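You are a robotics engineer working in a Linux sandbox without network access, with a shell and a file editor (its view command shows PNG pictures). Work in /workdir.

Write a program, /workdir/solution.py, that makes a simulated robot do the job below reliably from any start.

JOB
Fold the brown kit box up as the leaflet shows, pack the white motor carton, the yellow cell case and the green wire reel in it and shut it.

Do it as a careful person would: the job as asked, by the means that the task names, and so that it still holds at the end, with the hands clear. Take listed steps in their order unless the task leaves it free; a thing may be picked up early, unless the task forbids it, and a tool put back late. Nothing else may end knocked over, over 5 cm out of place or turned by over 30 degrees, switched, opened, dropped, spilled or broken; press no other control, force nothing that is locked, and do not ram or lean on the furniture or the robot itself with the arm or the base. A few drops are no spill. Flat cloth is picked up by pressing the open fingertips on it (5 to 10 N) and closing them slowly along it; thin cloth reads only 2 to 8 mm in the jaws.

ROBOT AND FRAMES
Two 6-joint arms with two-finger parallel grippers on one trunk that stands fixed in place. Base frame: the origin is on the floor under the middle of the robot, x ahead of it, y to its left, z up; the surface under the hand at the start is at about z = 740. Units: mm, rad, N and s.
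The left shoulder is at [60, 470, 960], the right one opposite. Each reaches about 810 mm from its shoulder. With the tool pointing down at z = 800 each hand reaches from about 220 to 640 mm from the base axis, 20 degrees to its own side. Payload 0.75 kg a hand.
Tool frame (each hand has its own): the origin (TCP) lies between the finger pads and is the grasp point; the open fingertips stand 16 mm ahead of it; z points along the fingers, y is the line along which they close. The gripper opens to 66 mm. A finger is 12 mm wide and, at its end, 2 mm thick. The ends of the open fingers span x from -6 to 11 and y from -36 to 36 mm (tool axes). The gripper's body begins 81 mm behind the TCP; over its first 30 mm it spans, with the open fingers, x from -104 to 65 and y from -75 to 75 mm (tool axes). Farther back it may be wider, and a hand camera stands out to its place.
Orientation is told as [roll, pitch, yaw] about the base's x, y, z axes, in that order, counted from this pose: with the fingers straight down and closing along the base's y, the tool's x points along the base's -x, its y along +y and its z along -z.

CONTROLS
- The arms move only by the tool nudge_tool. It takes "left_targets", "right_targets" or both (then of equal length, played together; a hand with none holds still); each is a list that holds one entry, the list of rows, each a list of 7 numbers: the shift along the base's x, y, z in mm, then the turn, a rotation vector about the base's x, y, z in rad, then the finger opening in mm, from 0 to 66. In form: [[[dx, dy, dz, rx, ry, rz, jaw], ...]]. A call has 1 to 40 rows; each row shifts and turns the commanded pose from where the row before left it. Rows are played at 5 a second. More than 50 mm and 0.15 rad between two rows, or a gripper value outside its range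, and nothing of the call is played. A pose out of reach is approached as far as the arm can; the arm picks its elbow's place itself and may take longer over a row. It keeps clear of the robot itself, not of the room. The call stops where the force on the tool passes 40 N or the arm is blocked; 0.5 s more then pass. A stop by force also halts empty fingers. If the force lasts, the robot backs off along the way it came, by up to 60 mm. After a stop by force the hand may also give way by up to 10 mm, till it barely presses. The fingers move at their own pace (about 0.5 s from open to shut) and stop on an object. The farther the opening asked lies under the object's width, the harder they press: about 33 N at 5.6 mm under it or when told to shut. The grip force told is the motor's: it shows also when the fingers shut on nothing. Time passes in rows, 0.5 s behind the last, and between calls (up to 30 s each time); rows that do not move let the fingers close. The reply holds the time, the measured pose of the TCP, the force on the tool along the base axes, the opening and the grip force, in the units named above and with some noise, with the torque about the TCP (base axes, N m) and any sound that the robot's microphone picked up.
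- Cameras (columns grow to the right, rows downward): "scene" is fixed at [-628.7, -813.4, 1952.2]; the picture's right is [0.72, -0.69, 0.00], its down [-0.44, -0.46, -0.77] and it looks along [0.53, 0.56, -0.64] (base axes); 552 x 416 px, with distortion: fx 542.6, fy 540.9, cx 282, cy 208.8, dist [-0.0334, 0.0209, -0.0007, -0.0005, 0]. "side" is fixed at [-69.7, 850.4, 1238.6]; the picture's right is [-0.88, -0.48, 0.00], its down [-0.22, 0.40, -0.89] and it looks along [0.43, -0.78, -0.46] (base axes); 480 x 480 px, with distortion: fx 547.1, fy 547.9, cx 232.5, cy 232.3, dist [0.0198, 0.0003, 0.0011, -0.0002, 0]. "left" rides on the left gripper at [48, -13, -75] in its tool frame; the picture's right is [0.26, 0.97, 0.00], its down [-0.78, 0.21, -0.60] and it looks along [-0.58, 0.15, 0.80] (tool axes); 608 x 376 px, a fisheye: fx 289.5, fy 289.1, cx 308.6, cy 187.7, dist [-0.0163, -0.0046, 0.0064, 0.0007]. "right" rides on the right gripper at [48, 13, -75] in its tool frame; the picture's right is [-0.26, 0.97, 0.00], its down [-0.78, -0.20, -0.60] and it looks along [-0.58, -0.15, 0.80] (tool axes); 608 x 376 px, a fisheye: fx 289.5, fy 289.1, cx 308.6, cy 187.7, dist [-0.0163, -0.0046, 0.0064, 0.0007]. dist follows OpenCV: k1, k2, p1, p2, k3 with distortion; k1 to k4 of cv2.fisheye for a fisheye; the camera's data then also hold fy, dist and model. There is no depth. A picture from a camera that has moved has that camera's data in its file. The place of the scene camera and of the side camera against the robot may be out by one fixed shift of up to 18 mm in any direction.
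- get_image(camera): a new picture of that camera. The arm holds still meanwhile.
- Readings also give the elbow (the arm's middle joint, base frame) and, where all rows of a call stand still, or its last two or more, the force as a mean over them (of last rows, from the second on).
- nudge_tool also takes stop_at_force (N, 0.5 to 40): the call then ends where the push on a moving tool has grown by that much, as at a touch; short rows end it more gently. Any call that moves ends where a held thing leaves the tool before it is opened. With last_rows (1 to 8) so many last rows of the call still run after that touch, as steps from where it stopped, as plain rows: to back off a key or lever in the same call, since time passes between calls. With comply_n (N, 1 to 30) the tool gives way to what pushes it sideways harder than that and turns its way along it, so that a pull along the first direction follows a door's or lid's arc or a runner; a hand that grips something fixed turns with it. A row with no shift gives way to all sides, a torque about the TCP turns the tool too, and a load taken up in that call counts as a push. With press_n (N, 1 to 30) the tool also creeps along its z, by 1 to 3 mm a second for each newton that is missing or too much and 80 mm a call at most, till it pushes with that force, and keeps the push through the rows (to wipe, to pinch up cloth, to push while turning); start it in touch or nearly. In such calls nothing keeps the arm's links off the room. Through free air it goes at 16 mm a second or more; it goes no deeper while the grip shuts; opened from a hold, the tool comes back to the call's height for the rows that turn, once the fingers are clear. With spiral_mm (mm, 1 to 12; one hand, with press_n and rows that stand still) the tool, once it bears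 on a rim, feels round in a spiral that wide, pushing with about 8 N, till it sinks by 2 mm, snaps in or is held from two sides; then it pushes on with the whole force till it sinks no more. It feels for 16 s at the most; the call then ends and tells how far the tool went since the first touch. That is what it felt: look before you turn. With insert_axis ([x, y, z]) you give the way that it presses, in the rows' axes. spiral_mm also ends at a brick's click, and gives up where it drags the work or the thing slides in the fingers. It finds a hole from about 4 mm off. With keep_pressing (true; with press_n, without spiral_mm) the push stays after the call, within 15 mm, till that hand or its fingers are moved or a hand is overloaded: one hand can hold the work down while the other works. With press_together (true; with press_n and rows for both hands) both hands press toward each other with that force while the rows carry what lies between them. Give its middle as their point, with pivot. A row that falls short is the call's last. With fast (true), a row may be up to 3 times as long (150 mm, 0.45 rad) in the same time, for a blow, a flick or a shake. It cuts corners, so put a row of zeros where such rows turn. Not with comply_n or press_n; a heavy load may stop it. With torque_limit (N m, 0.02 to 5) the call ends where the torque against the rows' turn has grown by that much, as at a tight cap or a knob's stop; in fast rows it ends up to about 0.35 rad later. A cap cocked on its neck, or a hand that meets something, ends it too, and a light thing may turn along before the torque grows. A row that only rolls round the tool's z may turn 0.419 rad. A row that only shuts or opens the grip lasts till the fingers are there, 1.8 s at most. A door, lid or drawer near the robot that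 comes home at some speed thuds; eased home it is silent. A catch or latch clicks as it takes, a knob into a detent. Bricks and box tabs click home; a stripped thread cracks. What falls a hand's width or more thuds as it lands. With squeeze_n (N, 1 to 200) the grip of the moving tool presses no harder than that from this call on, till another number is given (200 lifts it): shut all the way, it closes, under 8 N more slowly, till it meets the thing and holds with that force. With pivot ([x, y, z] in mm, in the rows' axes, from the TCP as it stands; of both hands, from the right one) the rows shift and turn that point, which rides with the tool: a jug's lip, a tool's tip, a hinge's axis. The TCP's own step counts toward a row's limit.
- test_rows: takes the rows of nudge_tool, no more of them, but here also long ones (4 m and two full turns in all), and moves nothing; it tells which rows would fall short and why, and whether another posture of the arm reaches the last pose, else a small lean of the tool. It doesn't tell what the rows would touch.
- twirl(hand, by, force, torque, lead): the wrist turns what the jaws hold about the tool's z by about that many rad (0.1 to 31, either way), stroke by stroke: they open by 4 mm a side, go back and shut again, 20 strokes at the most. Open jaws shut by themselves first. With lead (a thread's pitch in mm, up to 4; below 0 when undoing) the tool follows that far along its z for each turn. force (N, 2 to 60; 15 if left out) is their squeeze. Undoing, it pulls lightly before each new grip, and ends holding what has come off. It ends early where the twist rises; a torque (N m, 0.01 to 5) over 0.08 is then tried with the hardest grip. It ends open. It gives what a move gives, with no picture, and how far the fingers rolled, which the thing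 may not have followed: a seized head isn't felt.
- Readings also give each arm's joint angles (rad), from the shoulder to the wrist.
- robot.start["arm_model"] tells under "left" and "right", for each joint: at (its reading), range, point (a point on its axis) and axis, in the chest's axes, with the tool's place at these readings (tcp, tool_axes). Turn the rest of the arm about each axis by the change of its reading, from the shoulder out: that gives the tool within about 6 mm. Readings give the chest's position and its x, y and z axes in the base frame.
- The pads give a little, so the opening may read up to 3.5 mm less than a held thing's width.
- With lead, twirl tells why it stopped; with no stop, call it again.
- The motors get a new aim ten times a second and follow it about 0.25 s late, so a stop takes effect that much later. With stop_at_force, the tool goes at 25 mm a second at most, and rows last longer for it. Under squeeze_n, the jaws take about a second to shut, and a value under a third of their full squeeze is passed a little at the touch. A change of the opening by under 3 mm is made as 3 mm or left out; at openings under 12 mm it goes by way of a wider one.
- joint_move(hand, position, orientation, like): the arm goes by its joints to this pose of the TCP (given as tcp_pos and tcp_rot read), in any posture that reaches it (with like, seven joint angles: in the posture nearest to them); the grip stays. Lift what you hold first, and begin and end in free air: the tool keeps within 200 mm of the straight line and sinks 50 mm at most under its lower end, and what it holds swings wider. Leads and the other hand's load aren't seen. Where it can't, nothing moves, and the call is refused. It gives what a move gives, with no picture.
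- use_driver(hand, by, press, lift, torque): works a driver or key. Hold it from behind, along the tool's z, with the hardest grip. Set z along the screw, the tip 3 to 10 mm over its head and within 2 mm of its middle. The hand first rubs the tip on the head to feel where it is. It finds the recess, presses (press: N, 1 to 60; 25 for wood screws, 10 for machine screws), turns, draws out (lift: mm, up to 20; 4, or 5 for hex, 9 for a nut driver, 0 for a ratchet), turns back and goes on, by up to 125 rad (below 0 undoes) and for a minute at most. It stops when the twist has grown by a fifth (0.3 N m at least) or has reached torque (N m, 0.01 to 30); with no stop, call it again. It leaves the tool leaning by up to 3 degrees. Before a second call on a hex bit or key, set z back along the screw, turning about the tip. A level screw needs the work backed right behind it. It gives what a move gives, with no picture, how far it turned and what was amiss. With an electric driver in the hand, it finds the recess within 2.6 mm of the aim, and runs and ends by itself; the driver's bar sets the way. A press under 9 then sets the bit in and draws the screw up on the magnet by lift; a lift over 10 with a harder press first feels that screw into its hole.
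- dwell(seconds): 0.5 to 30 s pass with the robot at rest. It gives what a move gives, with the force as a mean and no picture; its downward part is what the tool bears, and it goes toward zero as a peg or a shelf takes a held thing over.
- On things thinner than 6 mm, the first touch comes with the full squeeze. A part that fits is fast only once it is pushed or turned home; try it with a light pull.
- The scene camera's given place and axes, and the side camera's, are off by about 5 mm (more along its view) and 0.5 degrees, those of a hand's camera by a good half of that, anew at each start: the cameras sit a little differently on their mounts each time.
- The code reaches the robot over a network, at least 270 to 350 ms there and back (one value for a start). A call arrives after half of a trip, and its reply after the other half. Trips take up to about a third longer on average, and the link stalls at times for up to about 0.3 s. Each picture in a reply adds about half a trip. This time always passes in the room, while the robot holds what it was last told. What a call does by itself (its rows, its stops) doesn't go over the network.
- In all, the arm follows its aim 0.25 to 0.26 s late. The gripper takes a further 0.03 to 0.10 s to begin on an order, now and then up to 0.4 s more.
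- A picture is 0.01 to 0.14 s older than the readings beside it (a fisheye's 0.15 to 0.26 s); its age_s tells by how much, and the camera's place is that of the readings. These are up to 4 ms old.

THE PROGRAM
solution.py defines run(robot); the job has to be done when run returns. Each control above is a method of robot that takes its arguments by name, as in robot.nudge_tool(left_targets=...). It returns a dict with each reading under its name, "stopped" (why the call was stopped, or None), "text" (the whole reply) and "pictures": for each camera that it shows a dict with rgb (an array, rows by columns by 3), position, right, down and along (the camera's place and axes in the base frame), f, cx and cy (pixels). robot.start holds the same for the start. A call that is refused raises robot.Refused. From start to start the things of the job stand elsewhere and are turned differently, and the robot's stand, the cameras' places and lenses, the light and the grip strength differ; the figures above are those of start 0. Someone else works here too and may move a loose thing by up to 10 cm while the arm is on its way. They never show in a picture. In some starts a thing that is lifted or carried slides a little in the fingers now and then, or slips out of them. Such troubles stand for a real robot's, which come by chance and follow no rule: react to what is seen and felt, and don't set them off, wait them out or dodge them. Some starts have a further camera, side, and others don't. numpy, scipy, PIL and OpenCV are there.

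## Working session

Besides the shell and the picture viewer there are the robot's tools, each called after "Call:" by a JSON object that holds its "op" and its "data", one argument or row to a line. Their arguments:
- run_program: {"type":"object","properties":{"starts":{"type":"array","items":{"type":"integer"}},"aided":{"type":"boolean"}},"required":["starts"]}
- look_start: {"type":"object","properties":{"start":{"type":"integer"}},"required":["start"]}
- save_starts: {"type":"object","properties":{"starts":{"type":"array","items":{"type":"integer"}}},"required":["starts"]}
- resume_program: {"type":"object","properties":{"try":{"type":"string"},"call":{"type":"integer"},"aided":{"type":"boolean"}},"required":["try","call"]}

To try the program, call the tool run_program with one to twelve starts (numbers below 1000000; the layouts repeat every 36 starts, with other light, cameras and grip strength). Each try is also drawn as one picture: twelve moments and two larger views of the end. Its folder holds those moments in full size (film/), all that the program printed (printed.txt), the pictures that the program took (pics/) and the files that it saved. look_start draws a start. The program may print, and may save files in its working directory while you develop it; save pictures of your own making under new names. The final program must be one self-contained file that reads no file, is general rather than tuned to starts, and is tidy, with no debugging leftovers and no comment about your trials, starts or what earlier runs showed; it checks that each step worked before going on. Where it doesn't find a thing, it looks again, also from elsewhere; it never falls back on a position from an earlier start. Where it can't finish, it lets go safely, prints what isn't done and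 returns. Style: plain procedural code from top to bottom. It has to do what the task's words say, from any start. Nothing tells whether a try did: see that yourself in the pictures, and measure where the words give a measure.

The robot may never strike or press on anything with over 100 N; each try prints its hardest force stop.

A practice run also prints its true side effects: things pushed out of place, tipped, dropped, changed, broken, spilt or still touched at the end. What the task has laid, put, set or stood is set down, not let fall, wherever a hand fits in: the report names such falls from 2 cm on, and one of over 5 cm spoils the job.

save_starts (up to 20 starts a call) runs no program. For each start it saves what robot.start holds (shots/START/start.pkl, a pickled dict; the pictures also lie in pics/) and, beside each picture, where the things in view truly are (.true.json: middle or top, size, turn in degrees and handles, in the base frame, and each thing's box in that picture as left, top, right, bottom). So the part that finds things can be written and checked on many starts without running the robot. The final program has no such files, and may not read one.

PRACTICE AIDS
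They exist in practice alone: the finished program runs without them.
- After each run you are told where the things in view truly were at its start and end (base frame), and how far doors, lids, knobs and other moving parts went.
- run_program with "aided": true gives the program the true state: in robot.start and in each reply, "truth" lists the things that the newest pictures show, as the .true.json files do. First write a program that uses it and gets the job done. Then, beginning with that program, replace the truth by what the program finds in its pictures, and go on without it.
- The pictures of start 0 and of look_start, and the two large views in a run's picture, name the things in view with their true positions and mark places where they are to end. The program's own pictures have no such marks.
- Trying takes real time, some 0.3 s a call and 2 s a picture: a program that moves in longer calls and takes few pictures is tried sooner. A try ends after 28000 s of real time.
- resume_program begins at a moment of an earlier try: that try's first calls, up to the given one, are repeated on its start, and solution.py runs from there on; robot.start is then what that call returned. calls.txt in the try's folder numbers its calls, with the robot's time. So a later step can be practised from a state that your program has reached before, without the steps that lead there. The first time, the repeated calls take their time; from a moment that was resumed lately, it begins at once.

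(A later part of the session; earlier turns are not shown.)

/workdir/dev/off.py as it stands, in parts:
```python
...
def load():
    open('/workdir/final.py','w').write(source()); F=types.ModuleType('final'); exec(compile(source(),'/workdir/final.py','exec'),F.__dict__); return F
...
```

```bash
cd /workdir; sed -n 1180,1500p good_121.py; cat dev/x20.py
```

```text
def search_item(name):
    """Looks over the table for an item from one place after another."""
    places = (380, 380, 0, 0), (520, 380, 0, 18), (420, 400, 50, 10), (420, 200, 0, 5), (560, 250, -30, 25)
    for x, y, toward, tilt in places:
        if spot_item(both_pictures({hand: (x, y * SIDE[hand]) for hand in SIDE}, toward, tilt, 360), name):
            return
    raise Trouble(f'the {name} was not found')


def grasp_plan(name, hand, place, goal, headings):
    """The hand's axes at an item and at its goal, with the least lean and twist that the arm takes at both."""
    towards = range(-180, 180, 15) if name == 'wire reel' else (place[2], place[2] + 180)
    for skew in ((0,), (-20, 20), (-40, 40)):
        plans = []
        for tilt, aside, toward, roll, final in product(range(0, 41, 8), skew, towards, (0, 180), headings):
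            ends = ((np.r_[place[:2], TABLE + 9], lean(toward + aside, tilt, roll + aside)),
                    (goal, lean(final + aside, tilt, roll + aside)))
            if all(comfortable(hand, tip + [0, 0, rise], axes) for tip, axes in ends for rise in (0, 80)):
                twists = [inverse(hand, tip - axes @ TIP, axes)[5] for tip, axes in ends]
                plans.append((tilt + 5 * np.abs(twists).sum(), len(plans), ends[0][1], ends[1][1]))
        if plans:
            return min(plans)[2:]
    raise Trouble(f'the {name} is out of reach')


def carry(name, goal, headings):
    """Looks at an item from close by, takes it across its width and sets it down with the fingertips at the goal."""
    width = ITEMS[name][1]
    hand = 'left' if ITEM[name][1] > 0 else 'right'
    for _ in range(5):
        here, (grip, final) = np.r_[ITEM[name][:2], TABLE + 9], grasp_plan(name, hand, ITEM[name], goal, headings)
        travel({hand: (*eased(hand, here - 105 * grip[:, 2], grip), 66), OTHER[hand]: post(OTHER[hand])})
        place, score = find_item(take_picture(hand), name, here[:2], 140)
        if score < 1.3:
            search_item(name)
            continue
        ITEM[name] = place
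        if np.linalg.norm(place[:2] - here[:2]) < 15:
            break
    else:
        raise Trouble(f'the {name} was not seen from close by')
    here, (grip, final) = np.r_[ITEM[name][:2], TABLE + 9], grasp_plan(name, hand, ITEM[name], goal, headings)
    travel({hand: (here + [0, 0, 50], grip, 66)}, TABLE + 59)
    follow({hand: [(here + [0, 0, z], grip, 66) for z in (35, 20, 8, 0, 0)] + [(here, grip, 0)] * 6}, squeeze_n=25)

    def check_hold():
        if not width - 8 < gap(hand) < width + 4:
            ARM[hand]['load'] = None
            raise Trouble(f'the {name} is not in the fingers')

    check_hold()
    ARM[hand]['load'] = here, grip
    follow({hand: [(here + [0, 0, z], grip, 0) for z in (3, 8, 14, 14)]})
    check_hold()
    travel({hand: (goal + [0, 0, 62], final, 0)}, TABLE + 74)
    check_hold()
    follow({hand: [(goal + [0, 0, z], final, 0) for z in (45, 25, 10, 3, 0)] + [(goal, final, 0, (0, 0, -3))] * 2})
    ARM[hand]['load'] = None
    follow({hand: [(goal + [0, 0, z], final, min(66, width + 9)) for z in (0, 0, 0, 12, 35, 60, 90)]}, squeeze_n=200)
    ITEM[name] = np.r_[goal[:2], np.degrees(np.arctan2(final[1, 1], final[0, 1])) + 90]


def in_the_way(place):
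    """Whether an item here would meet the blank on its way to the work place, or a hand that folds it there."""
    def near(box, margin, front_margin):
        x, y, _ = local(np.r_[place[:2], TABLE], box)
        return np.hypot(max(abs(x) - 136, 0), max(y - 354, -196 - front_margin - y, 0)) < 43 + margin

    return near(WORK, 30, 25) or any(near(box, 8, 0) for box in poses_between(BOX, WORK, 20) + [BOX, FRONT_WORK])


def free_spot(name, views):
    """The nearest place out of the way where the pictures show bare table."""
    def bare(spot):
        disc = table_points(spot[0] + np.arange(-56, 57, 8), spot[1] + np.arange(-56, 57, 8))
        disc = disc[np.linalg.norm(disc[..., :2] - spot, axis=-1) < 60]
        own = np.linalg.norm(disc[:, :2] - ITEM[name][:2], axis=1) < 70
        brown = np.max([sample(mask, project(view, disc)) for view, mask in zip(views, masks)], 0)
        return (own | (brown > 0.5)).all()

    side, masks = np.sign(ITEM[name][1]), [filtered(view)['brown'] for view in views]
    spots = [np.array([x, side * y], float) for x in range(300, 601, 15) for y in range(340, 561, 15)]
    for spot in sorted(spots, key=lambda spot: np.linalg.norm(spot - ITEM[name][:2])):
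        apart = min(np.linalg.norm(spot - ITEM[other][:2]) for other in ITEMS if other != name)
        if apart > 105 and not any(in_the_way(spot + [0, dy]) for dy in (-12, 12)) and bare(spot):
            return spot
    raise Trouble(f'there is no free place for the {name}')


def clear_the_way(views):
    """Finds the items and sets those aside that lie where the blank is to be folded."""
    for name in ITEMS:
        if not spot_item(views, name):
            search_item(name)
    for name in ITEMS:
        work(f'moving the {name} aside', lambda: not in_the_way(ITEM[name]),
             lambda attempt: carry(name, np.r_[free_spot(name, views), TABLE + 9], (-30, 0, 30)))


def unpacked():
    """The items that do not lie flat on the box's bottom, clear of its walls."""
    travel({'left': watching('left', world([0, 35, 0]), 0, -9, 340)})
    view, loose = take_picture('left'), []
    for name, (length, width, _) in ITEMS.items():
        place, score = find_item(view, name, world([0, 0, 0])[:2], 110, TABLE + 3)
        if score > 1.3:
            ITEM[name] = place
        c, s = np.abs(heading(place[2] - BOX['yaw']))
        size = np.array([width, width] if name == 'wire reel' else [length * c + width * s, length * s + width * c])
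        if score <= 1.5 or (np.abs(local(np.r_[place[:2], TABLE])[:2] - [0, 7]) + size / 2 > 80).any():
            loose.append(name)
    return loose


def pack():
    """Sets the items side by side in the tray, looking into it after each."""
    boxes = sorted(list(ITEMS)[1:], key=lambda name: -ITEM[name][1])
    slots = dict(zip(['wire reel'] + boxes, ((0, 52, 12), (32, -21, 12), (-31, -21, 12))))
    loose = list(ITEMS)
    for _ in range(8):
        try:
            bring_to(TRAY)
            carry(loose[0], world(slots[loose[0]]), (BOX['yaw'] - 90,))
        except Trouble as why:
            print(f'packing the {loose[0]}: {why}')
            let_go()
        look()
        loose = unpacked()
        if not loose:
            return travel({'left': post('left')})
    raise Trouble('not in the box: ' + ', '.join(loose))


# ---------------------------------------------------------------- shutting

def lower_lid():
    """Each hand forks a wing: the rear fingertip carries the lid over while the front one folds the wing in."""
    def fork(hand, back, lid, along, outside, x, toward, tilt, roll, squeeze=0):
        """The rear fingertip so far along the lid, outside it and to the side; the hand leans in from that side."""
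        s = SIDE[hand]
        axes = turn('x', max(back + lid, 117) - 125) @ lean(90 + s * toward, tilt, s * roll)
        rear = on_lid(back, lid, along, outside) + [s * x, 0, 0]
        return pose(rear + 30 * s * axes[:, 1], axes, 60, (-s * squeeze, 0, 0))

    def both(keys, steps):
        follow({hand: [fork(hand, *key) for key in between(keys, steps)] for hand in SIDE}, squeeze_n=200)

    back, lid = BOX['back'] - 2, min(BOX['lid'] - 2, 30)
    start = back, lid, 135, 13, 120, 82, 63, -94
    if BOX['lid'] < 33:
        rise = [(back, lid, 135, 13, 70, 82, 63, -94), (58, 22, 125, 13, 70, 94, 49, -88),
                (75, 25, 108, 6, 68, 108, 41, -86), (86, 26, 94, 3, 64, 108, 41, -72)]
        over = [(90, 27, 90), (90, 56, 90)]
    else:   # a lid that has sprung open again leans further, so its wings have to go in sooner
        rise, over = [(back, 38, 120, 13, 70, 94, 49, -88)], [(55, 44, 90), (65, 42, 93), (90, 40, 93), (90, 56, 90)]
    for hand in SIDE:
        travel({hand: fork(hand, *start)}, 900)
    both([start, *rise, (*over[0], 3, 58, 108, 41, -68)], 4)
    both([(*over[0], 3, x, 108, 41, -68, squeeze) for x, squeeze in ((58, 0), (46, 1), (34, 3))], 4)
    both([(*key, 3, 34, 108, 41, -68, 3) for key in over], 12)
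    BOX.update(back=90, lid=71)
    both([(90, 56, 90, 3, 34, 108, 41, -68), (90, 56, 90, 3, 50, 108, 41, -66),
          (90, 63, 102, 3, 54, 108, 41, -52), (90, 72, 115, 3, 54, 108, 41, -42),
          (90, 72, 115, 12, 62, 108, 41, -42), (90, 72, 115, 55, 85, 108, 41, -42)], 4)


def tuck_flap():
    """With one fingertip on the lid, the other pad steers the flap in behind the front wall; then it presses shut."""
    def at(lid, outside=0, clear=0, force=0):
        """The jaws open as the lid levels out, lest they pinch its end and hold it up."""
        _, y, z = on_lid(90, lid, 173)
        jaw = 52 + 4 * (lid > 71) + 10 * (lid > 80)
        z += 4.8 + clear - (jaw - 1.5 - outside) / np.tan(np.radians(lid))
        return pose([42, y + jaw / 2 - 1.5 - outside, z], lean(180, 42), jaw, (0, 0, -force))

    lid = min(BOX['lid'], 73)
    travel({'left': at(lid, 22, 35)}, 900)
    follow({'left': [at(lid, *key) for key in between([(22, 35), (20, 3), (5, 3), (-2, 2)], 3)]
            + [at(angle, -2, 0, 2) for angle in np.r_[lid:73:2, 73:81, 80]]
            + [at(angle, outside, 0, 3) for angle, outside in ((81, 7), (82, 8), (84, 8), (86, 8), (88, 8), (90, 8))]
            + [at(90, 8, 0, force) for force in (5, 7, 7, 7)]})
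    BOX['lid'] = 89
    follow({'left': [at(90, outside, clear) for outside, clear in ((8, 0), (8, 8), (12, 25), (20, 50), (20, 70))]})


def press_shut():
    """Presses the lid and then the front wall's top down; tells whether both lay as high as on a shut box."""
    def at(z, share=0):
        return world([40, y, z]), axes, 0, (0, 0, -force * share)

    axes, heights = eased('left', world([40, -86, 35]), turned(lean(180, 25, -90)))[1], []
    for y, force in ((-62, 9), (-86, 24)):
        travel({'left': at(80)}, TABLE + 85)
        follow({'left': [at(70), at(62), at(56), at(54, 0.3), at(53, 0.6), at(53, 0.8)] + [at(53, 1)] * 3},
               squeeze_n=200)
        heights.append(fingertips('left')[2])
        follow({'left': [at(53, 0.5), at(54), at(62), at(80)]})
    return heights[0] < 58 and heights[1] > 46


# ---------------------------------------------------------------- the job

def let_go():
    """Puts back what a hand carries, opens the fingers a little and lifts both hands clear."""
    for hand in SIDE:
        load, ARM[hand]['load'] = ARM[hand]['load'], None
        try:
            if load:
                travel({hand: (*load, 0)}, TABLE + 74)
            if aim(hand)[0][2] < TABLE + 220:
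                lift(hand, 70, min(66, gap(hand) + 12))
        except Trouble as why:
            print(f'letting go with the {real(hand)} hand: {why}')


def work(what, done, step, changed=(), tries=3):
    """Does a step, with a fresh look after each go, until the pictures show that it has worked."""
    for attempt in range(tries):
        if done():
            return
        try:
            step(attempt)
        except Trouble as why:
            print(f'{what}: {why}')
            let_go()
        look(*changed)
    if not done():
        raise Trouble(f'{what} did not work')


def bring_to(place, within=10):
    """Slides the box to a place, where it lies within the hands' reach and clear of the robot's stand."""
    try:
        work('sliding the box into place', lambda: lies_at(place, within),
             lambda _: (slide_tray if BOX['back'] > 28 else drag_blank)(place), tries=6)
    except Trouble:
        if not lies_at(place, 16):
            raise


def fold(place, what, done, step, changed, tries=4):
    """Like work, with the box brought to the place before each go."""
    work(what, done, lambda attempt: bring_to(place, 7 if attempt else 10) or step(attempt), changed, tries)


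def fold_flap(place, name, angle, least):
    """Folds a flap so that it stays near the angle, and goes on till it is seen to stand over the least."""
    def step(attempt):
        if attempt and name[-1] == '+' and BOX[name] < 20:  # the table's edge may have been in a finger's way
            bring_to({**place, 'x': place['x'] + 20 * (BOX['x'] < place['x'] + 10)}, 8)
        else:
            bring_to(place, 7 if attempt else 10)
        bend_flap(name, overbend(angle + 3 * (BOX[name] > 0.8 * least)), attempt)

    ears = [ear for ear in PANELS if PANELS[ear][0] == name]
    work(f'folding the {name} panel', lambda: BOX[name] > least, step, [name] + ears, 12)


def fold_tray():
    """Side walls up, ears in, and the front wall rolled over its ears and locked."""
    for name in ('side+', 'side-'):
        fold_flap(WORK, name, 89, 84)
    for name in ('front ear+', 'front ear-', 'back ear+', 'back ear-'):
        fold(FRONT_WORK, f'folding the {name} panel', lambda: BOX[name] > 78,
             lambda attempt: fold_ear(name, 155 + 4 * attempt), [name])
    fold(FRONT_WORK, 'rolling the front wall', lambda: BOX['front'] > 80 and BOX['top'] + BOX['inner'] > 165,
         lambda _: roll_front(), ['front'], 6)


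def crease_lid():
    """Creases the lid's wings and flap, raises the lid and turns the tray round for packing."""
    for name in ('wing+', 'wing-'):
        fold_flap(LID_WORK, name, 74, 66)
    fold_flap(LID_WORK, 'flap', 91, 84)
    fold(WORK, 'raising the lid', lambda: BOX['back'] > 28, lambda _: raise_lid(), ['back'])
    bring_to(TRAY)


def shut():
    """Lowers the lid with its wings inside, tucks the flap in and presses it shut."""
    def step(attempt):
        LINK['pressed'] = False
        if BOX['back'] > 80 and BOX['lid'] > 80:
            LINK['pressed'] = press_shut()
        elif BOX['back'] > 80 and BOX['lid'] > 60:
            tuck_flap()
        elif BOX['back'] > 80:
            BOX.update(back=48, lid=40)
        else:
            bring_to({**TRAY, 'x': TRAY['x'] + 8 * min(attempt, 2)}, 7)   # the stand may have been in a hand's way
            lower_lid()

    def is_shut():
        """The lid lay low under the finger, it has stayed down, and it hides every item."""
        return LINK['pressed'] and BOX['back'] > 80 and BOX['lid'] >= 86 and len(unpacked()) == len(ITEMS)

    work('shutting the lid', is_shut, step, ['back'], 9)
    travel({'left': post('left')})


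def run(robot):
    LINK.update(robot=robot, reply=robot.start, heard='', pressed=False)
    take_over(1)
    try:
        clear_the_way(calibrate())
        fold_tray()
        crease_lid()
        pack()
        shut()
        print('The box is folded, packed and shut.')
    except Trouble as why:
        let_go()
        print(f'Not done: {why}.')
def at_crease(hand, name, out, front, jaw):
    """The jaws round a flap of the raised lid, the front fingertip so far outside its crease and before the lid."""
    s, raised = SIDE[hand], turn('x', BOX['back'] + BOX['lid'])
    spot, slant, roll = ((-5 * s, 173 + out), 10, 90) if name == 'flap' else ((s * (82 + out), 137), 70, -90)
    tip = on_lid(BOX['back'], BOX['lid'], 0) + raised @ [*spot, front - jaw / 2]
    return pose(tip, raised @ lean(-90 - s * slant, 90, s * roll), jaw)


def hold_lid(hand):
    """Pinches the raised lid from the side, across its flat wing."""
    travel({hand: at_crease(hand, 'wing', 62, 38, 66)}, 950)
    keys = (40, 38, 66), (15, 38, 66), (-16, 38, 66), (-16, 20, 40), *[(-16, 0, 0)] * 5
    follow({hand: [at_crease(hand, 'wing', *key) for key in keys]}, squeeze_n=200)
    if not 1 < gap(hand) < 8:
        raise Trouble('the lid is not between the fingers')


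def push_round(hand, name):
    """The front fingertip pushes a flap of the held lid round from behind, till the jaws close on it and the lid."""
    keys = [(58, -14, 0), (24, -14, 0), (24, -4, 0), (23, 6, 14), (19, 15, 26), (10, 22, 38), (0, 25, 38),
            (-12, 26, 38), (-23, 27, 38)]
    travel({hand: at_crease(hand, name, *keys[0])}, 950)
    follow({hand: [at_crease(hand, name, *key) for key in between(keys, 3)]
            + [at_crease(hand, name, out, 29.5, 31) for out in (-26, -30, -34, -36, -36)]}, squeeze_n=15)


def back_off(hand, name):
    keys = (-36, 29.5, 31), (-20, 30, 42), (0, 30, 42), (25, 30, 42), (62, 30, 42)
    follow({hand: [at_crease(hand, name, *key) for key in between(keys, 3)]}, squeeze_n=200)
```

```bash
cd /workdir; ls start0/pics; ls runs | tail -20
```

```text
000_left.json
000_left.png
000_right.json
000_right.png
000_scene.json
000_scene.png
000_side.json
000_side.png
120_start17
120_start18
120_start19
120_start20
120_start21
120_start22
121_start59
121_start60
121_start61
121_start62
121_start63
121_start64
121_start65
121_start66
121_start67
121_start68
122_start13
123_start13
124_start13
125_start13
```

View /workdir/start0/pics/000_scene.png

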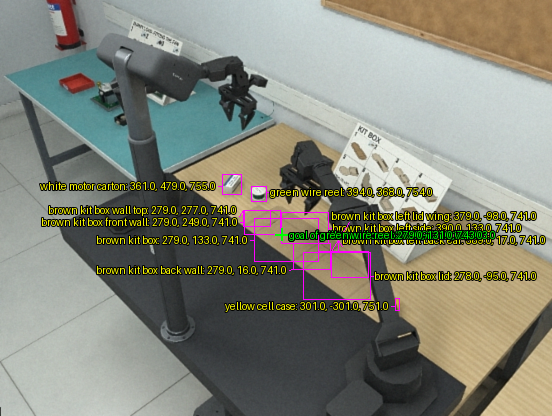

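```bash
cd /workdir; cat dev/harness.py; cat dev/solution_resume_backup.py; cat dev/wrapper.py; cat dev/l.sh; cat dev/off.py; diff -r src dev/src_good121
```

```text
"""dev wrapper round the final program: logging, truth, resume. MODE: 'truth' replaces what look() finds."""
import sys,pickle,glob,copy,time,traceback; sys.path.insert(0,'/workdir/dev')
import numpy as np, cv2, off, boxm
F=off.load(); H=dict(n=0,rec=[],true=None,items={},pics=0); T0=time.time()
NAMES={'wire reel':'green wire reel','motor carton':'white motor carton','cell case':'yellow cell case'}
OLD={n:n.replace('front ear','fear').replace('back ear','bear') for n in list(F.PANELS)[1:]}
def log(*a):
    with open('log.txt','a') as f: print(*a,file=f)
def f1(v,n=1): return '['+' '.join(f'{a:.{n}f}' for a in v)+']'
def state(): return copy.deepcopy(dict(ARM={h:{k:v for k,v in a.items() if k!='brightest'} for h,a in F.ARM.items()},BOX=F.BOX,ITEM=F.ITEM,mirror=F.LINK['mirror'],true=H['true'],items=H['items'],off=H.get('off'),seen=F.LINK.get('seen')))
def true_box():
    b=H['true']; m=F.LINK['mirror']
    if not b: return None
    sw=lambda n:n if m>0 or n[-1] not in'+-' else n[:-1]+('-' if n[-1]=='+' else '+')
    return dict(x=b['x'],y=b['y']*m,yaw=np.degrees(b['yaw']) if m>0 else 180-np.degrees(b['yaw']),**{n:np.degrees(b.get(OLD[sw(n)],0)) for n in OLD})
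def true_item(n):
    t=H['items'].get(n); m=F.LINK['mirror']; return t and np.array([t['centre'][0],t['centre'][1]*m,t['yaw']*m,t['centre'][2],t['tilt']])
def fresh(n): return OLD[n if F.LINK['mirror']>0 or n[-1] not in'+-' else n[:-1]+('-' if n[-1]=='+' else '+')] in H['fresh']
def take_truth(r):
    if 'truth' in r:
        T={t['name']:t for t in r['truth']}; H['true']=boxm.box_from_truth(T,H['true']); H['T']=T; H.setdefault('fresh',set()).update(k for k,v in boxm.TN.items() if 'brown kit box '+v in T)
        H['items'].update({n:T[m] for n,m in NAMES.items() if m in T})
def where():
    f=[x for x in traceback.extract_stack() if x.filename.endswith('final.py') and x.name not in('call','follow','travel','lift','work','take_picture','both_pictures','<lambda>','<listcomp>','both')]
    return (f[-1].name+':'+str(f[-1].lineno)) if f else '-'
class Proxy:
    def __init__(s,robot): s.r=robot; s.start=robot.start; s.Refused=robot.Refused
    def nudge_tool(s,**kw):
        k=H.get('split'); keys=[a for a in kw if a.endswith('_targets')]; n=len(kw[keys[0]][0])
        if not k or any(x.name in('travel','pin','lift') for x in traceback.extract_stack()[-5:]): return s.one(**kw)
        text=''
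        for i in range(0,n,k):
            r=s.one(**{**kw,**{a:[kw[a][0][i:i+k]] for a in keys}}); text+=r['text']; s.get_image(H.get('cam','scene')); t=true_box(); log('      row',min(i+k,n),f1([t['x'],t['y'],t['yaw']%360]),angles(t))
            if r['stopped']: break
        return {**r,'text':text}
    def one(s,**kw):
        try: r=s.r.nudge_tool(**kw)
        except s.Refused as e: H['n']+=1; log(H['n'],where(),'REFUSED',str(e)[:200]); raise
        H['n']+=1; F.LINK['reply']=r; out=[]; tb=true_box() if 0 else F.BOX; B=F.turn('z',tb.get('yaw',0))
        for h in F.SIDE:
            if F.real(h)+'_targets' in kw:
                p,R=F.tip_pose(h,F.joints(h)); a,Ra=F.aim(h); f=np.array(r[F.real(h)+'_force'])*[1,F.LINK['mirror'],1]
                out.append(f"{h[0]} {f1(F.local(p) if F.BOX else p)} d{f1((p-a)@B)} r{f1(np.degrees(F.rotvec(R@Ra.T))@B)} F{f1(f@B,0)} g{F.gap(h)}")
        extra=[l for l in r['text'].split('\n') if l and not l.startswith(('t:','left_','right_','chest','left joints','right joints','stop'))]
        free=any(x.name=='travel' for x in traceback.extract_stack()[-6:])
        log(H['n'],('go ' if free else '')+where(),' | '.join(out),(r['stopped'] or '')[:90],extra or '')
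        H['rec'].append(dict(kind='move',n=H['n'],free=free,at=where(),r={k:v for k,v in r.items() if k not in('pictures','truth')},hands=[h for h in F.SIDE if F.real(h)+'_targets' in kw],st=state())); return r
    def test_rows(s,**kw):
        r=s.r.test_rows(**kw); H['n']+=1
        if r.get('heard'): log(H['n'],'HEARD in test',r['heard'])
        if 'fall short' in r['text']: log(H['n'],where(),'TEST',r['text'][:300])
        elif not H.get('shown'): H['shown']=1; log('test says',r['text'][:300])
        return r
    def dwell(s,**kw): H['n']+=1; return s.r.dwell(**kw)
    def get_image(s,camera):
        r=s.r.get_image(camera=camera); H['n']+=1; take_truth(r); p=dict(r['pictures'][camera]); p['rgb']=cv2.imencode('.png',p['rgb'])[1]
        H['rec'].append(dict(kind='pic',n=H['n'],cam=camera,at=where(),pic=p,st=state(),box=true_box(),items={n:true_item(n) for n in NAMES})); return r
def angles(b,t=None): return ' '.join(f"{OLD[n]}={b[n]:.0f}"+(f"/{t[n]:.0f}"+'?'*(not fresh(n)) if t else '') for n in OLD if abs(b[n])>3 or t and abs(t[n])>3)
def checkpoint():
    H['rec'].append(dict(kind='mark',n=H['n'],st=state(),bright={h:F.ARM[h]['brightest'] for h in F.SIDE} if not any(x['kind']=='mark' for x in H['rec']) else None,r={k:v for k,v in F.LINK['reply'].items() if k not in('pictures','truth')}))
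def install(mode):
    look0,cal0,solve0,find0=F.look,F.calibrate,F.solve_calibration,F.find_item
    def look(*c):
        before=dict(F.BOX); seen=dict(F.LINK['seen']); H['fresh']=set(); v=look0(*c); t=true_box(); b=F.BOX
        H['rec'].append(dict(kind='look',n=H['n'],before=before,after=dict(b),changed=c,true=t,fresh=[n for n in OLD if fresh(n)],seen=seen))
        if t:
            log(H['n'],'LOOK',c,f1([t['x'],t['y'],t['yaw']%360]),'err',f1([b['x']-t['x'],b['y']-t['y'],F.wrapped(b['yaw']-t['yaw'])]),angles(b,t))
            if 'truth' in mode:
                o=H.get('off',np.zeros(2)); e=np.array([b['x']-t['x'],b['y']-t['y']])-o; b.update({n:t[n] for n in OLD if fresh(n)})
                if np.abs(e).max()>5 or abs(F.wrapped(b['yaw']-t['yaw']))>2: log('   LOOK pose replaced'); b.update(x=t['x']+o[0],y=t['y']+o[1],yaw=t['yaw'])
                F.LINK['seen']=dict(b)
        else: log(H['n'],'LOOK',c,f1([b['x'],b['y'],b['yaw']%360]),angles(b))
        checkpoint(); return v
    def solve(views):
        r=solve0(views); t=true_box(); b=F.BOX
        log(H['n'],'CAL',len(views),' '.join(f'{h[0]}{m:.1f}' for h,m in r),'err',t and f1([b['x']-t['x'],b['y']-t['y'],F.wrapped(b['yaw']-t['yaw'])]))
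        if t: H['off']=np.array([b['x']-t['x'],b['y']-t['y']])
        for h in F.SIDE: c=F.ARM[h]['calibration']; log('   ',h,f1(c[:6]*1000),f1(c[6:9]),f1(c[9:]*1000))
        return r
    def find(view,name,*a):
        p,s=find0(view,name,*a); t=true_item(name)
        if a: log(H['n'],'ITEM',name,f1(p),f'{s:.2f}','true',t is not None and f1(t))
        return p,s
    def glance(h):
        b0=dict(F.BOX)
        try: glance0(h)
        finally:
            t=true_box(); b=F.BOX; o=H.get('off',np.zeros(2))
            log(H['n'],'GLANCE',h,'moved',f1([b[k]-b0[k] for k in('x','y','yaw')]),'err',t and f1([b['x']-t['x']-o[0],b['y']-t['y']-o[1],F.wrapped(b['yaw']-t['yaw'])]))
    glance0=F.glance; F.glance=glance
    F.look,F.solve_calibration,F.find_item=look,solve,find
def go(robot,mode='',run=None,then=None):
    """run: folder number to resume from (at the robot's current call); then: what to do instead of F.run"""
    install(mode); P=Proxy(robot); take_truth(robot.start)
    try:
        if robot.start['t']>0 and run:
            rec=pickle.load(open(glob.glob(f"/workdir/runs/{run[0]}_start{__import__(chr(111)+chr(115)).getcwd().split(chr(116))[-1]}/rec.pkl")[0],'rb')); marks=[x for x in rec if x['kind']=='mark']; x=[x for x in marks if x['n']==run[1]][-1]; st=x['st']
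            F.LINK.update(robot=P,reply=x['r'],heard='',pressed=False,mirror=st['mirror']); F.ARM.update(st['ARM']); F.BOX.update(st['BOX']); F.ITEM.update(st['ITEM']); H.update(n=run[1],true=st['true'],items=st['items'],off=st['off']); F.LINK['seen']=st['seen']
            for h in F.SIDE: F.ARM[h]['brightest']=marks[0]['bright'][h]
            checkpoint(); then()
        elif then: F.LINK.update(robot=P,reply=robot.start,heard='',pressed=False); F.take_over(1); then()
        else: F.run(P)
    except F.Trouble as e: log('TROUBLE',e); print('trouble',e)
    except Exception: log(traceback.format_exc()); raise
    finally: log('wall',round(time.time()-T0),'t',F.LINK['reply']['t']); pickle.dump(H['rec'],open('rec.pkl','wb'))
def T(tag,names=('front','top','inner','front ear+','front ear-'),cam='scene'):
    F.LINK['robot'].get_image(cam); t=true_box(); log('   T',tag,f1([t['x'],t['y'],t['yaw']%360]),' '.join(f'{t[n]:.0f}' for n in names))
def ex(code): F.__dict__.update(T=T,H=H,log=log,checkpoint=checkpoint,f1=f1,true_box=true_box); exec(compile(code,'final.py','exec'),F.__dict__)
import sys; sys.path.insert(0,'/workdir/dev')
import harness
harness.angles=lambda b,t=None:' '.join(f"{n}={b[n]:.0f}"+(f"/{t[n]:.0f}" if t else '') for n in ('back','lid','wing+','wing-','flap'))
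def run(robot): harness.go(robot,'',('123',445),lambda: harness.ex(open('/workdir/dev/x20.py').read()+'''
N=('back','lid','wing+','wing-','flap')
H['cam']='scene'
hold_lid('right')
H['split']=3
push_round('left','wing')
call('dwell',seconds=2); T('',N)
H['split']=0
back_off('left','wing'); T('',N)
H['split']=3
push_round('left','flap')
H['split']=0
follow({'left':[at_crease('left','flap',-34,f,j) for f,j in ((20,20),(10,10),(4,0),(4,0),(4,0),(4,0))]},squeeze_n=200); T('',N)
follow({'right':[at_crease('right','wing',*k) for k in ((-16,10,20),(-16,10,20),(10,10,20),(40,10,20),(60,10,20))]}); T('',N)
H['split']=3
push_round('right','wing')
H['split']=0
call('dwell',seconds=2); T('',N)
back_off('right','wing')
back_off('left','flap')
look('wing+','wing-','flap')
'''))
import sys; sys.path.insert(0,'/workdir/dev')
import harness
def run(robot): harness.go(robot,'')
# log of a run without free moves: sh dev/l.sh RUN|- [regex] [lo hi]
python - "$@" <<'P'
import sys,glob,re
d=sorted(glob.glob('/workdir/runs/*'))[-1] if sys.argv[1]=='-' else glob.glob("/workdir/runs/*"+sys.argv[1].replace("/","_start")+("" if "/" in sys.argv[1] else "_*"))[0]
pat=sys.argv[2] if len(sys.argv)>2 else '.'; lo=int(sys.argv[3]) if len(sys.argv)>3 else 0; hi=int(sys.argv[4]) if len(sys.argv)>4 else 99999; print('==',d[14:])
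for l in open(d+'/log.txt'):
    w=l.split()
    if not w or not re.search(pat,l) or (w[0].isdigit() and (not lo<=int(w[0])<=hi or (w[1]=='go' and 'go' not in pat and 'stopped' not in l and 'REFUSED' not in l))): continue
    print(re.sub(r'\.0\b','',l.rstrip()).replace('the force on the tool passed its limit','force')[:int(__import__("os").environ.get("W",230))])
P
"""offline helpers: loads the parts of the final program as module F"""
import sys,types,glob,pickle,os,time; sys.path.insert(0,'/workdir/dev')
import numpy as np, cv2, cam
np.set_printoptions(precision=2,suppress=True,linewidth=170)
def source(): return ''.join(open(f).read() for f in sorted(glob.glob('/workdir/src/p*.py')))
def load():
    open('/workdir/final.py','w').write(source()); F=types.ModuleType('final'); exec(compile(source(),'/workdir/final.py','exec'),F.__dict__); return F
def overlay(F,view,rgb,box,k=2):
    im=cv2.resize(rgb[:,:,::-1],None,fx=k,fy=k,interpolation=cv2.INTER_CUBIC); s=F.edge_search(view,box,1.5)
    for p,m in zip(s['pixels'],s['match'].max(1)): cv2.circle(im,tuple(np.int32(((p+.5)*k-.5)*8)),10,(0,255,0) if m>.6 else (0,0,255),-1,cv2.LINE_AA,3)
    return im[::-1,::-1].copy()
def sheet(ims,c,path='/workdir/m.png'):
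    ims=list(ims)+[0*ims[0]]*(-len(ims)%c); cv2.imwrite(path,np.vstack([np.hstack(ims[i:i+c]) for i in range(0,len(ims),c)]))
diff -r src/p5_look.py dev/src_good121/p5_look.py
142d141
<         sprung = {(min(box['wing+'], most), min(box['wing-'], most)) for most in (25, 180)}
144c143
<                 for wings in sprung] + [(90, lid, 88, 88) for lid in (56, 71, 80, 90)]
---
>                 for wings in ((box['wing+'], box['wing-']), (25, 25))] + [(90, lid, 88, 88) for lid in (56, 71, 80, 90)]
diff -r src/p6_fold.py dev/src_good121/p6_fold.py
290c290
<         edge = tipped(on_lid(back, lid, 213, 1.5), angle)
---
>         edge = tipped(on_lid(back, lid, 173, 1.5), angle)
```

```bash
cd /workdir; ls runs | head -5; ls runs/001*/ runs/001*/pics runs/002*/pics 2>/dev/null | head -60; df -h /workdir | tail -1; nproc; cat dev/dry.py; cat dev/dry2.py
```

```text
003_start5
004_start8
005_start8
006_start14
007_start14
/dev/vda        252G   13G   69G  16% /
2
"""kinematic dry run of the folding and packing steps with a perfect look: python dev/dry.py [dx dy dyaw]"""
import sys,os; sys.path.insert(0,'/workdir/dev')
import numpy as np, off, cam, mock, coll
F=off.load(); os.makedirs('/tmp/mock',exist_ok=True); os.chdir('/tmp/mock')
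d=[float(a) for a in sys.argv[1:4]] or [0,0,0]; s=int(sys.argv[4]) if len(sys.argv)>4 else 14
st=cam.start(s); T=cam.truth(s); m=mock.Mock(st,[]); import traceback,builtins
def pr(*a): f=[x for x in traceback.extract_stack() if x.filename.endswith('final.py') and x.name not in('follow','travel','lift')]; builtins.print(f[-1].name,f[-1].lineno,*a[2:])
mock.print=pr
F.LINK.update(robot=m,reply=st,heard='',pressed=False); F.take_over(1)
def gap(h):
    n=[x.name for x in traceback.extract_stack()]
    if 'start_flap' in n: return 55
    if 'check_hold' in n: return sys._getframe(1).f_locals['width']
    return 3 if 'fold_ear' in n else 9
F.gap=gap; F.has_eased_off=lambda:False
from scipy.spatial import cKDTree
CELLS=np.argwhere(F.PANEL_MAP[::4,::4]<255)*4; CP=F.PANEL_MAP[CELLS[:,0],CELLS[:,1]]; CX=np.c_[CELLS[:,::-1]-400.,np.zeros(len(CELLS))]; fol0=F.follow
def follow(paths,**k):
    n=max(len(p) for p in paths.values()); P={h:(paths[h]+paths[h][-1:]*n)[:n] if h in paths else [(*F.aim(h),F.ARM[h]['jaw'])]*n for h in F.SIDE}
    A,O=F.placed(F.BOX); tree=cKDTree(np.einsum('nij,nj->ni',A[CP],CX)+O[CP]); w=(99,); b=(99,); low=(99,); q2=0
    for i in range(n):
        C={h:coll.parts(h,P[h][i][0]-P[h][i][1]@F.TIP,P[h][i][1],P[h][i][2]) for h in F.SIDE}; w=min(w,coll.handgap(C['left'],C['right']))
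        for h in paths:
            for part,v in C[h].items():
                if part[0]!='f': dd,j=tree.query(v); b=min(b,(dd.min(),h,part,list(F.PANELS)[CP[j[dd.argmin()]]])); low=min(low,(v[:,2].min()-740,h,part))
    out=[t%v for t,v,lim in (('aim hands %.0f %s %s',w,20),('box %.0f %s %s %s',b,10),('low %.0f %s %s',low,12)) if v[0]<lim] 
    if out: pr(0,0,out)
    return fol0(paths,**k)
F.follow=follow; st['left_gripper_force']=st['right_gripper_force']=10; m.start.update(st)
F.filtered=lambda v:v; F.take_picture=lambda h:None; F.fit_box=lambda v,b,*a:(b,0,100,100); look0=F.look
def look(*c):
    if F.BOX['front']>40: F.BOX.update(front=90,top=90,inner=90)
    if any(F.lies_at(p,1) for p in (F.WORK,F.FRONT_WORK,F.LID_WORK,F.TRAY)):
        for k,v in zip(('x','y','yaw'),d): F.BOX[k]+=v
    F.travel({h:F.post(h) for h in F.SIDE})
F.look=look; F.find_item=lambda v,n,*a:(F.ITEM[n],2*(F.BOX['back']<80))
b=T['brown kit box']; F.BOX.update(dict.fromkeys(list(F.PANELS)[1:],0.),x=b['centre'][0],y=b['centre'][1],yaw=b['yaw'])
for n,k in {'wire reel':'green wire reel','motor carton':'white motor carton','cell case':'yellow cell case'}.items(): F.ITEM[n]=np.r_[T[k]['centre'][:2],T[k]['yaw']]
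F.LINK['seen']=dict(F.BOX); F.look(); F.fold_tray(); F.crease_lid(); F.pack(); F.shut(); print('ok',m.n,'calls',round(m.t))
"""margins of the commanded poses (platform, reach, joint limits) over real calibrations and box offsets: python dry2.py [n] [steps]"""
import sys,glob,pickle,traceback,itertools; sys.path.insert(0,'/workdir/dev')
import numpy as np, off, cam, coll
from scipy.spatial import ConvexHull, cKDTree
F=off.load(); st=cam.start(14); rng=np.random.default_rng(1); N=int(sys.argv[1]); steps=sys.argv[2:] or ['fold_tray','crease_lid','pack','shut']
try: CAL=pickle.load(open('/workdir/cache/cals.pkl','rb'))
except Exception:
    CAL=[{h:[x for x in pickle.load(open(f,'rb')) if x['kind']=='mark'][-1]['st']['ARM'][h]['calibration'] for h in F.SIDE} for f in sorted(glob.glob('/workdir/runs/09[459]_start*/rec.pkl'))]; pickle.dump(CAL,open('/workdir/cache/cals.pkl','wb'))
PTS={(h,j):np.concatenate(list(coll.parts(h,np.zeros(3),np.eye(3),j).values()))[::2] for h in F.SIDE for j in range(0,67,6)}
W={}; DS=[]
def where():
    f=[x for x in traceback.extract_stack() if x.filename.endswith('final.py') and x.name not in('follow','travel','lift','work','<lambda>','<listcomp>','<genexpr>','both')]
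    a=[x.f_locals.get('name','') for x,_ in traceback.walk_stack(sys._getframe()) if x.f_code.co_name in('bend_flap','fold_ear','carry')]
    return (f[-1].name if f else 'post')+' '+(a[0] if a else '')
def note(k,w,v): W.setdefault((w,k),{}); W[w,k][RUN]=min(W[w,k].get(RUN,999),v)
class R:
    class Refused(Exception): pass
    def rep(s): return {**st,'text':'','stopped':None,'left_gripper_force':10,'right_gripper_force':10,**{h+'_joint angles':list(np.insert(F.ARM[h]['q'],2,0)) for h in F.SIDE}}
    def test_rows(s,**k): return {'text':''}
    def dwell(s,**k): return s.rep()
    def nudge_tool(s,**k): return s.rep()
row0=F.command_row
def row(h,*a):
    try: r=row0(h,*a)
    except F.Trouble: 
        q=F.inverse(h,a[0]-a[1]@F.TIP,a[1],F.ARM[h]['q']); m=q is not None and np.r_[q-F.ARM[h]['calibration'][:6]-F.JOINT_LOW,F.JOINT_HIGH-q+F.ARM[h]['calibration'][:6]]
        note('ik',CUR+' '+h[0]+(' far' if q is None else ' '+'-+'[m.argmin()//6]+str(m.argmin()%6)),-1); return [0]*7
    p,A=F.ARM[h]['command']; v=PTS[h,int(r[6]/6+.5)*6]@A.T+p; w=CUR+' '+h[0]
    note('platform',w,(np.hypot(np.maximum(v[:,0]-178,0),np.maximum(v[:,2]-830,0))+np.minimum(0,np.maximum(v[:,0]-178,v[:,2]-830))).min())
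    note('reach',w,606-np.linalg.norm(p-199.7*A[:,2]-F.shoulder(h))); q=F.inverse(h,p,A,F.ARM[h]['q'])
    if q is not None: m=np.r_[q-F.JOINT_LOW,F.JOINT_HIGH-q]; note('limit',w+' '+'-+'[m.argmin()//6]+str(m.argmin()%6),100*m.min())
    return r
F.command_row=row; fol0=F.follow
def follow(*a,**k):
    global CUR; CUR=where(); fol0(*a,**k)
F.follow=follow
def gap(h):
    n=[x.name for x in traceback.extract_stack()]
    return 55 if 'start_flap' in n else sys._getframe(1).f_locals['width'] if 'check_hold' in n else 3 if 'fold_ear' in n else 9
F.has_eased_off=lambda:False; F.filtered=lambda v:v; F.gap=gap; F.take_picture=lambda h:None; F.fit_box=lambda v,b,*a:(b,0,100,100); F.find_item=lambda v,n,*a:(F.ITEM[n],2*(F.BOX['back']<80))
def look(*c):
    if F.BOX['front']>40: F.BOX.update(front=90,top=90,inner=90)
    F.travel({h:F.post(h) for h in F.SIDE})
F.look=look; bring0=F.bring_to
def bring(place,within=10):
    bring0(place,within); F.BOX.update({k:place[k]+s*m for k,s,m in zip(('x','y','yaw'),D,(within-.1,within-.1,within/3.65))})
F.bring_to=bring
for RUN in range(N):
    F.LINK.update(robot=R(),reply=st,heard='',pressed=False); F.take_over(1); D=rng.choice([-1,1,-1,1,0],3); DS.append(D)
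    for h in F.SIDE: F.ARM[h]['calibration']=CAL[RUN%len(CAL)][h]
    F.BOX.update(dict.fromkeys(list(F.PANELS)[1:],0.),**F.WORK); F.ITEM.update({'wire reel':np.array([400,400,0.]),'motor carton':np.array([500,400,30.]),'cell case':np.array([400,-400,0.])}); F.LINK['seen']=dict(F.BOX)
    if steps[0]!='fold_tray': F.BOX.update({k:90 for k in F.BOX if k.startswith(('side','front','top','inner','back ear'))})
    if steps[0] in('pack','shut'): F.BOX.update(F.TRAY,back=38,lid=16,flap=97,**{'wing+':75,'wing-':75})
    if steps[0]=='drag':
        b=cam.truth(RUN%36)['brown kit box']; m=abs(F.wrapped(b['yaw']))<90; F.BOX.update(x=b['centre'][0]+(RUN>35)*rng.uniform(-60,60),y=b['centre'][1]*(-1 if m else 1)+(RUN>35)*rng.uniform(-70,70),yaw=180-b['yaw'] if m else b['yaw']); F.drag=lambda:F.drag_blank(F.WORK)
    look()
    try:
        for s in steps: getattr(F,s)()
    except F.Trouble as e: print(RUN,e)
for (w,k),v in W.items():
    ds=np.array([DS[i] for i in v]); v=np.array(list(v.values())); lim={'platform':10,'reach':2,'limit':0,'ik':0}[k]
    if v.min()<lim: print(f'{w:28s}{k:9s} min {v.min():.0f} under {lim}: {(v<lim).sum()}/{N}  under 0: {(v<0).sum()}',ds[v<lim].mean(0).round(1))
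```

```bash
cd /workdir; cat > /tmp/lf.py <<'E'
import cv2,glob,numpy as np
ims=[]
for s in (0,3,7,14):
    f=f'/workdir/shots/{s}/pics/000_scene.png'
    im=cv2.imread(f)
    if im is not None: ims.append(im)
print(len(ims)); 
cv2.imwrite('/workdir/m.png',np.vstack([np.hstack(ims[:2]),np.hstack(ims[2:4])]))
E
python /tmp/lf.py; cat dev/coll.py; ls runs/003_start5 runs/003_start5/pics | head -40; ls runs/121_start59/pics | wc -l
```

```text
4
from boxm import *
def _box(lo,hi,ds=12):
    g=[np.linspace(a,b,max(2,int((b-a)/ds)+2)) for a,b in zip(lo,hi)]; P=np.stack(np.meshgrid(*g,indexing='ij'),-1).reshape(-1,3)
    return P[((P==lo)|(P==hi)).any(1)]
def _finger():
    out=[]
    for z in list(np.arange(16,-20,-3.))+list(np.arange(-20,-80,-6.)):
        x0=np.interp(-z,[-16,55,62,80],[-2,-31,-24,-24]); x1=np.interp(-z,[-16,25,45,58,64,80],[8,19,26,26,18,18]); y0=np.interp(-z,[-16,5,70],[0,0,6]); y1=np.interp(-z,[-16,30,45,80],[2,23,27,28])
        for x in np.linspace(x0,x1,4): out+=[(x,y0,z),(x,y1,z)]
        out+=[(x0,(y0+y1)/2,z),(x1,(y0+y1)/2,z)]
    return np.array(out)
FING=_finger()
BODY={'rail':_box([-42,-77,-108],[-5,77,-74]),'body':_box([-42,-22,-140],[26,22,-81]),'d405':np.r_[_box([-106,-24,-140],[-62,24,-88]),_box([-120,-24,-140],[-100,24,-110])],'wrist':_box([-35,-35,-225],[35,35,-140],20)}
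def parts(h,p,R,jaw):
    """p: TCP"""
    d=dict(BODY); d['eye']=_box([24,13*SGN[h]-12,-97],[64,13*SGN[h]+12,-73]); d['f+']=FING+[0,jaw/2,0]; d['f-']=FING*[1,-1,1]-[0,jaw/2,0]
    return {k:v@R.T+p for k,v in d.items()}
from scipy.spatial import cKDTree
def handgap(a,b):
    A=np.concatenate(list(a.values())); na=np.concatenate([[k]*len(v) for k,v in a.items()]); B=np.concatenate(list(b.values())); nb=np.concatenate([[k]*len(v) for k,v in b.items()])
    d,j=cKDTree(B).query(A); i=d.argmin(); return d[i],na[i],nb[j[i]]
runs/003_start5:
pics

runs/003_start5/pics:
000_left.json
000_left.png
000_right.json
000_right.png
000_scene.json
000_scene.png
000_side.json
000_side.png
284
```

```bash
cd /workdir; cat > /tmp/lf.py <<'E'
import cv2,glob,numpy as np,json
# hand-camera pictures that look most toward +x (leaflet side), nearest first
best=[]
for f in glob.glob('/workdir/runs/*/pics/*_left.json')+glob.glob('/workdir/runs/*/pics/*_right.json'):
    if not any(k in f for k in('/00','/01','/121_start59','/121_start60')): continue
    try: j=json.load(open(f))
    except: continue
    a=j.get('along'); p=j.get('position')
    if a and p: best.append((a[0],p,f))
best.sort(reverse=True)
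for b in best[:12]: print(b)
ims=[cv2.imread(b[2].replace('.json','.png')) for b in best[:6]]
cv2.imwrite('/workdir/m2.png',np.vstack([np.hstack(ims[:2]),np.hstack(ims[2:4]),np.hstack(ims[4:6])]))
E
python /tmp/lf.py
```

```text
(0.9828, [430.1, 245.0, 892.4], '/workdir/runs/005_start8/pics/006_left.json')
(0.9827, [430.2, 245.4, 892.2], '/workdir/runs/004_start8/pics/006_left.json')
(0.9468, [463.0, 245.7, 896.1], '/workdir/runs/005_start8/pics/008_left.json')
(0.9397, [473.4, 227.8, 898.2], '/workdir/runs/005_start8/pics/010_left.json')
(0.8201, [264.7, 91.2, 906.6], '/workdir/runs/007_start14/pics/026_left.json')
(0.8194, [264.2, -91.6, 907.1], '/workdir/runs/007_start14/pics/059_right.json')
(0.7678, [366.3, -55.0, 870.0], '/workdir/runs/007_start14/pics/049_right.json')
(0.7659, [366.1, 54.8, 869.6], '/workdir/runs/007_start14/pics/016_left.json')
(0.7653, [279.6, 104.5, 922.7], '/workdir/runs/121_start60/pics/029_left.json')
(0.7645, [318.3, 158.7, 922.8], '/workdir/runs/121_start59/pics/029_left.json')
(0.7642, [335.1, -72.8, 922.4], '/workdir/runs/121_start60/pics/065_right.json')
(0.7639, [269.0, -26.0, 922.3], '/workdir/runs/121_start59/pics/065_right.json')
```

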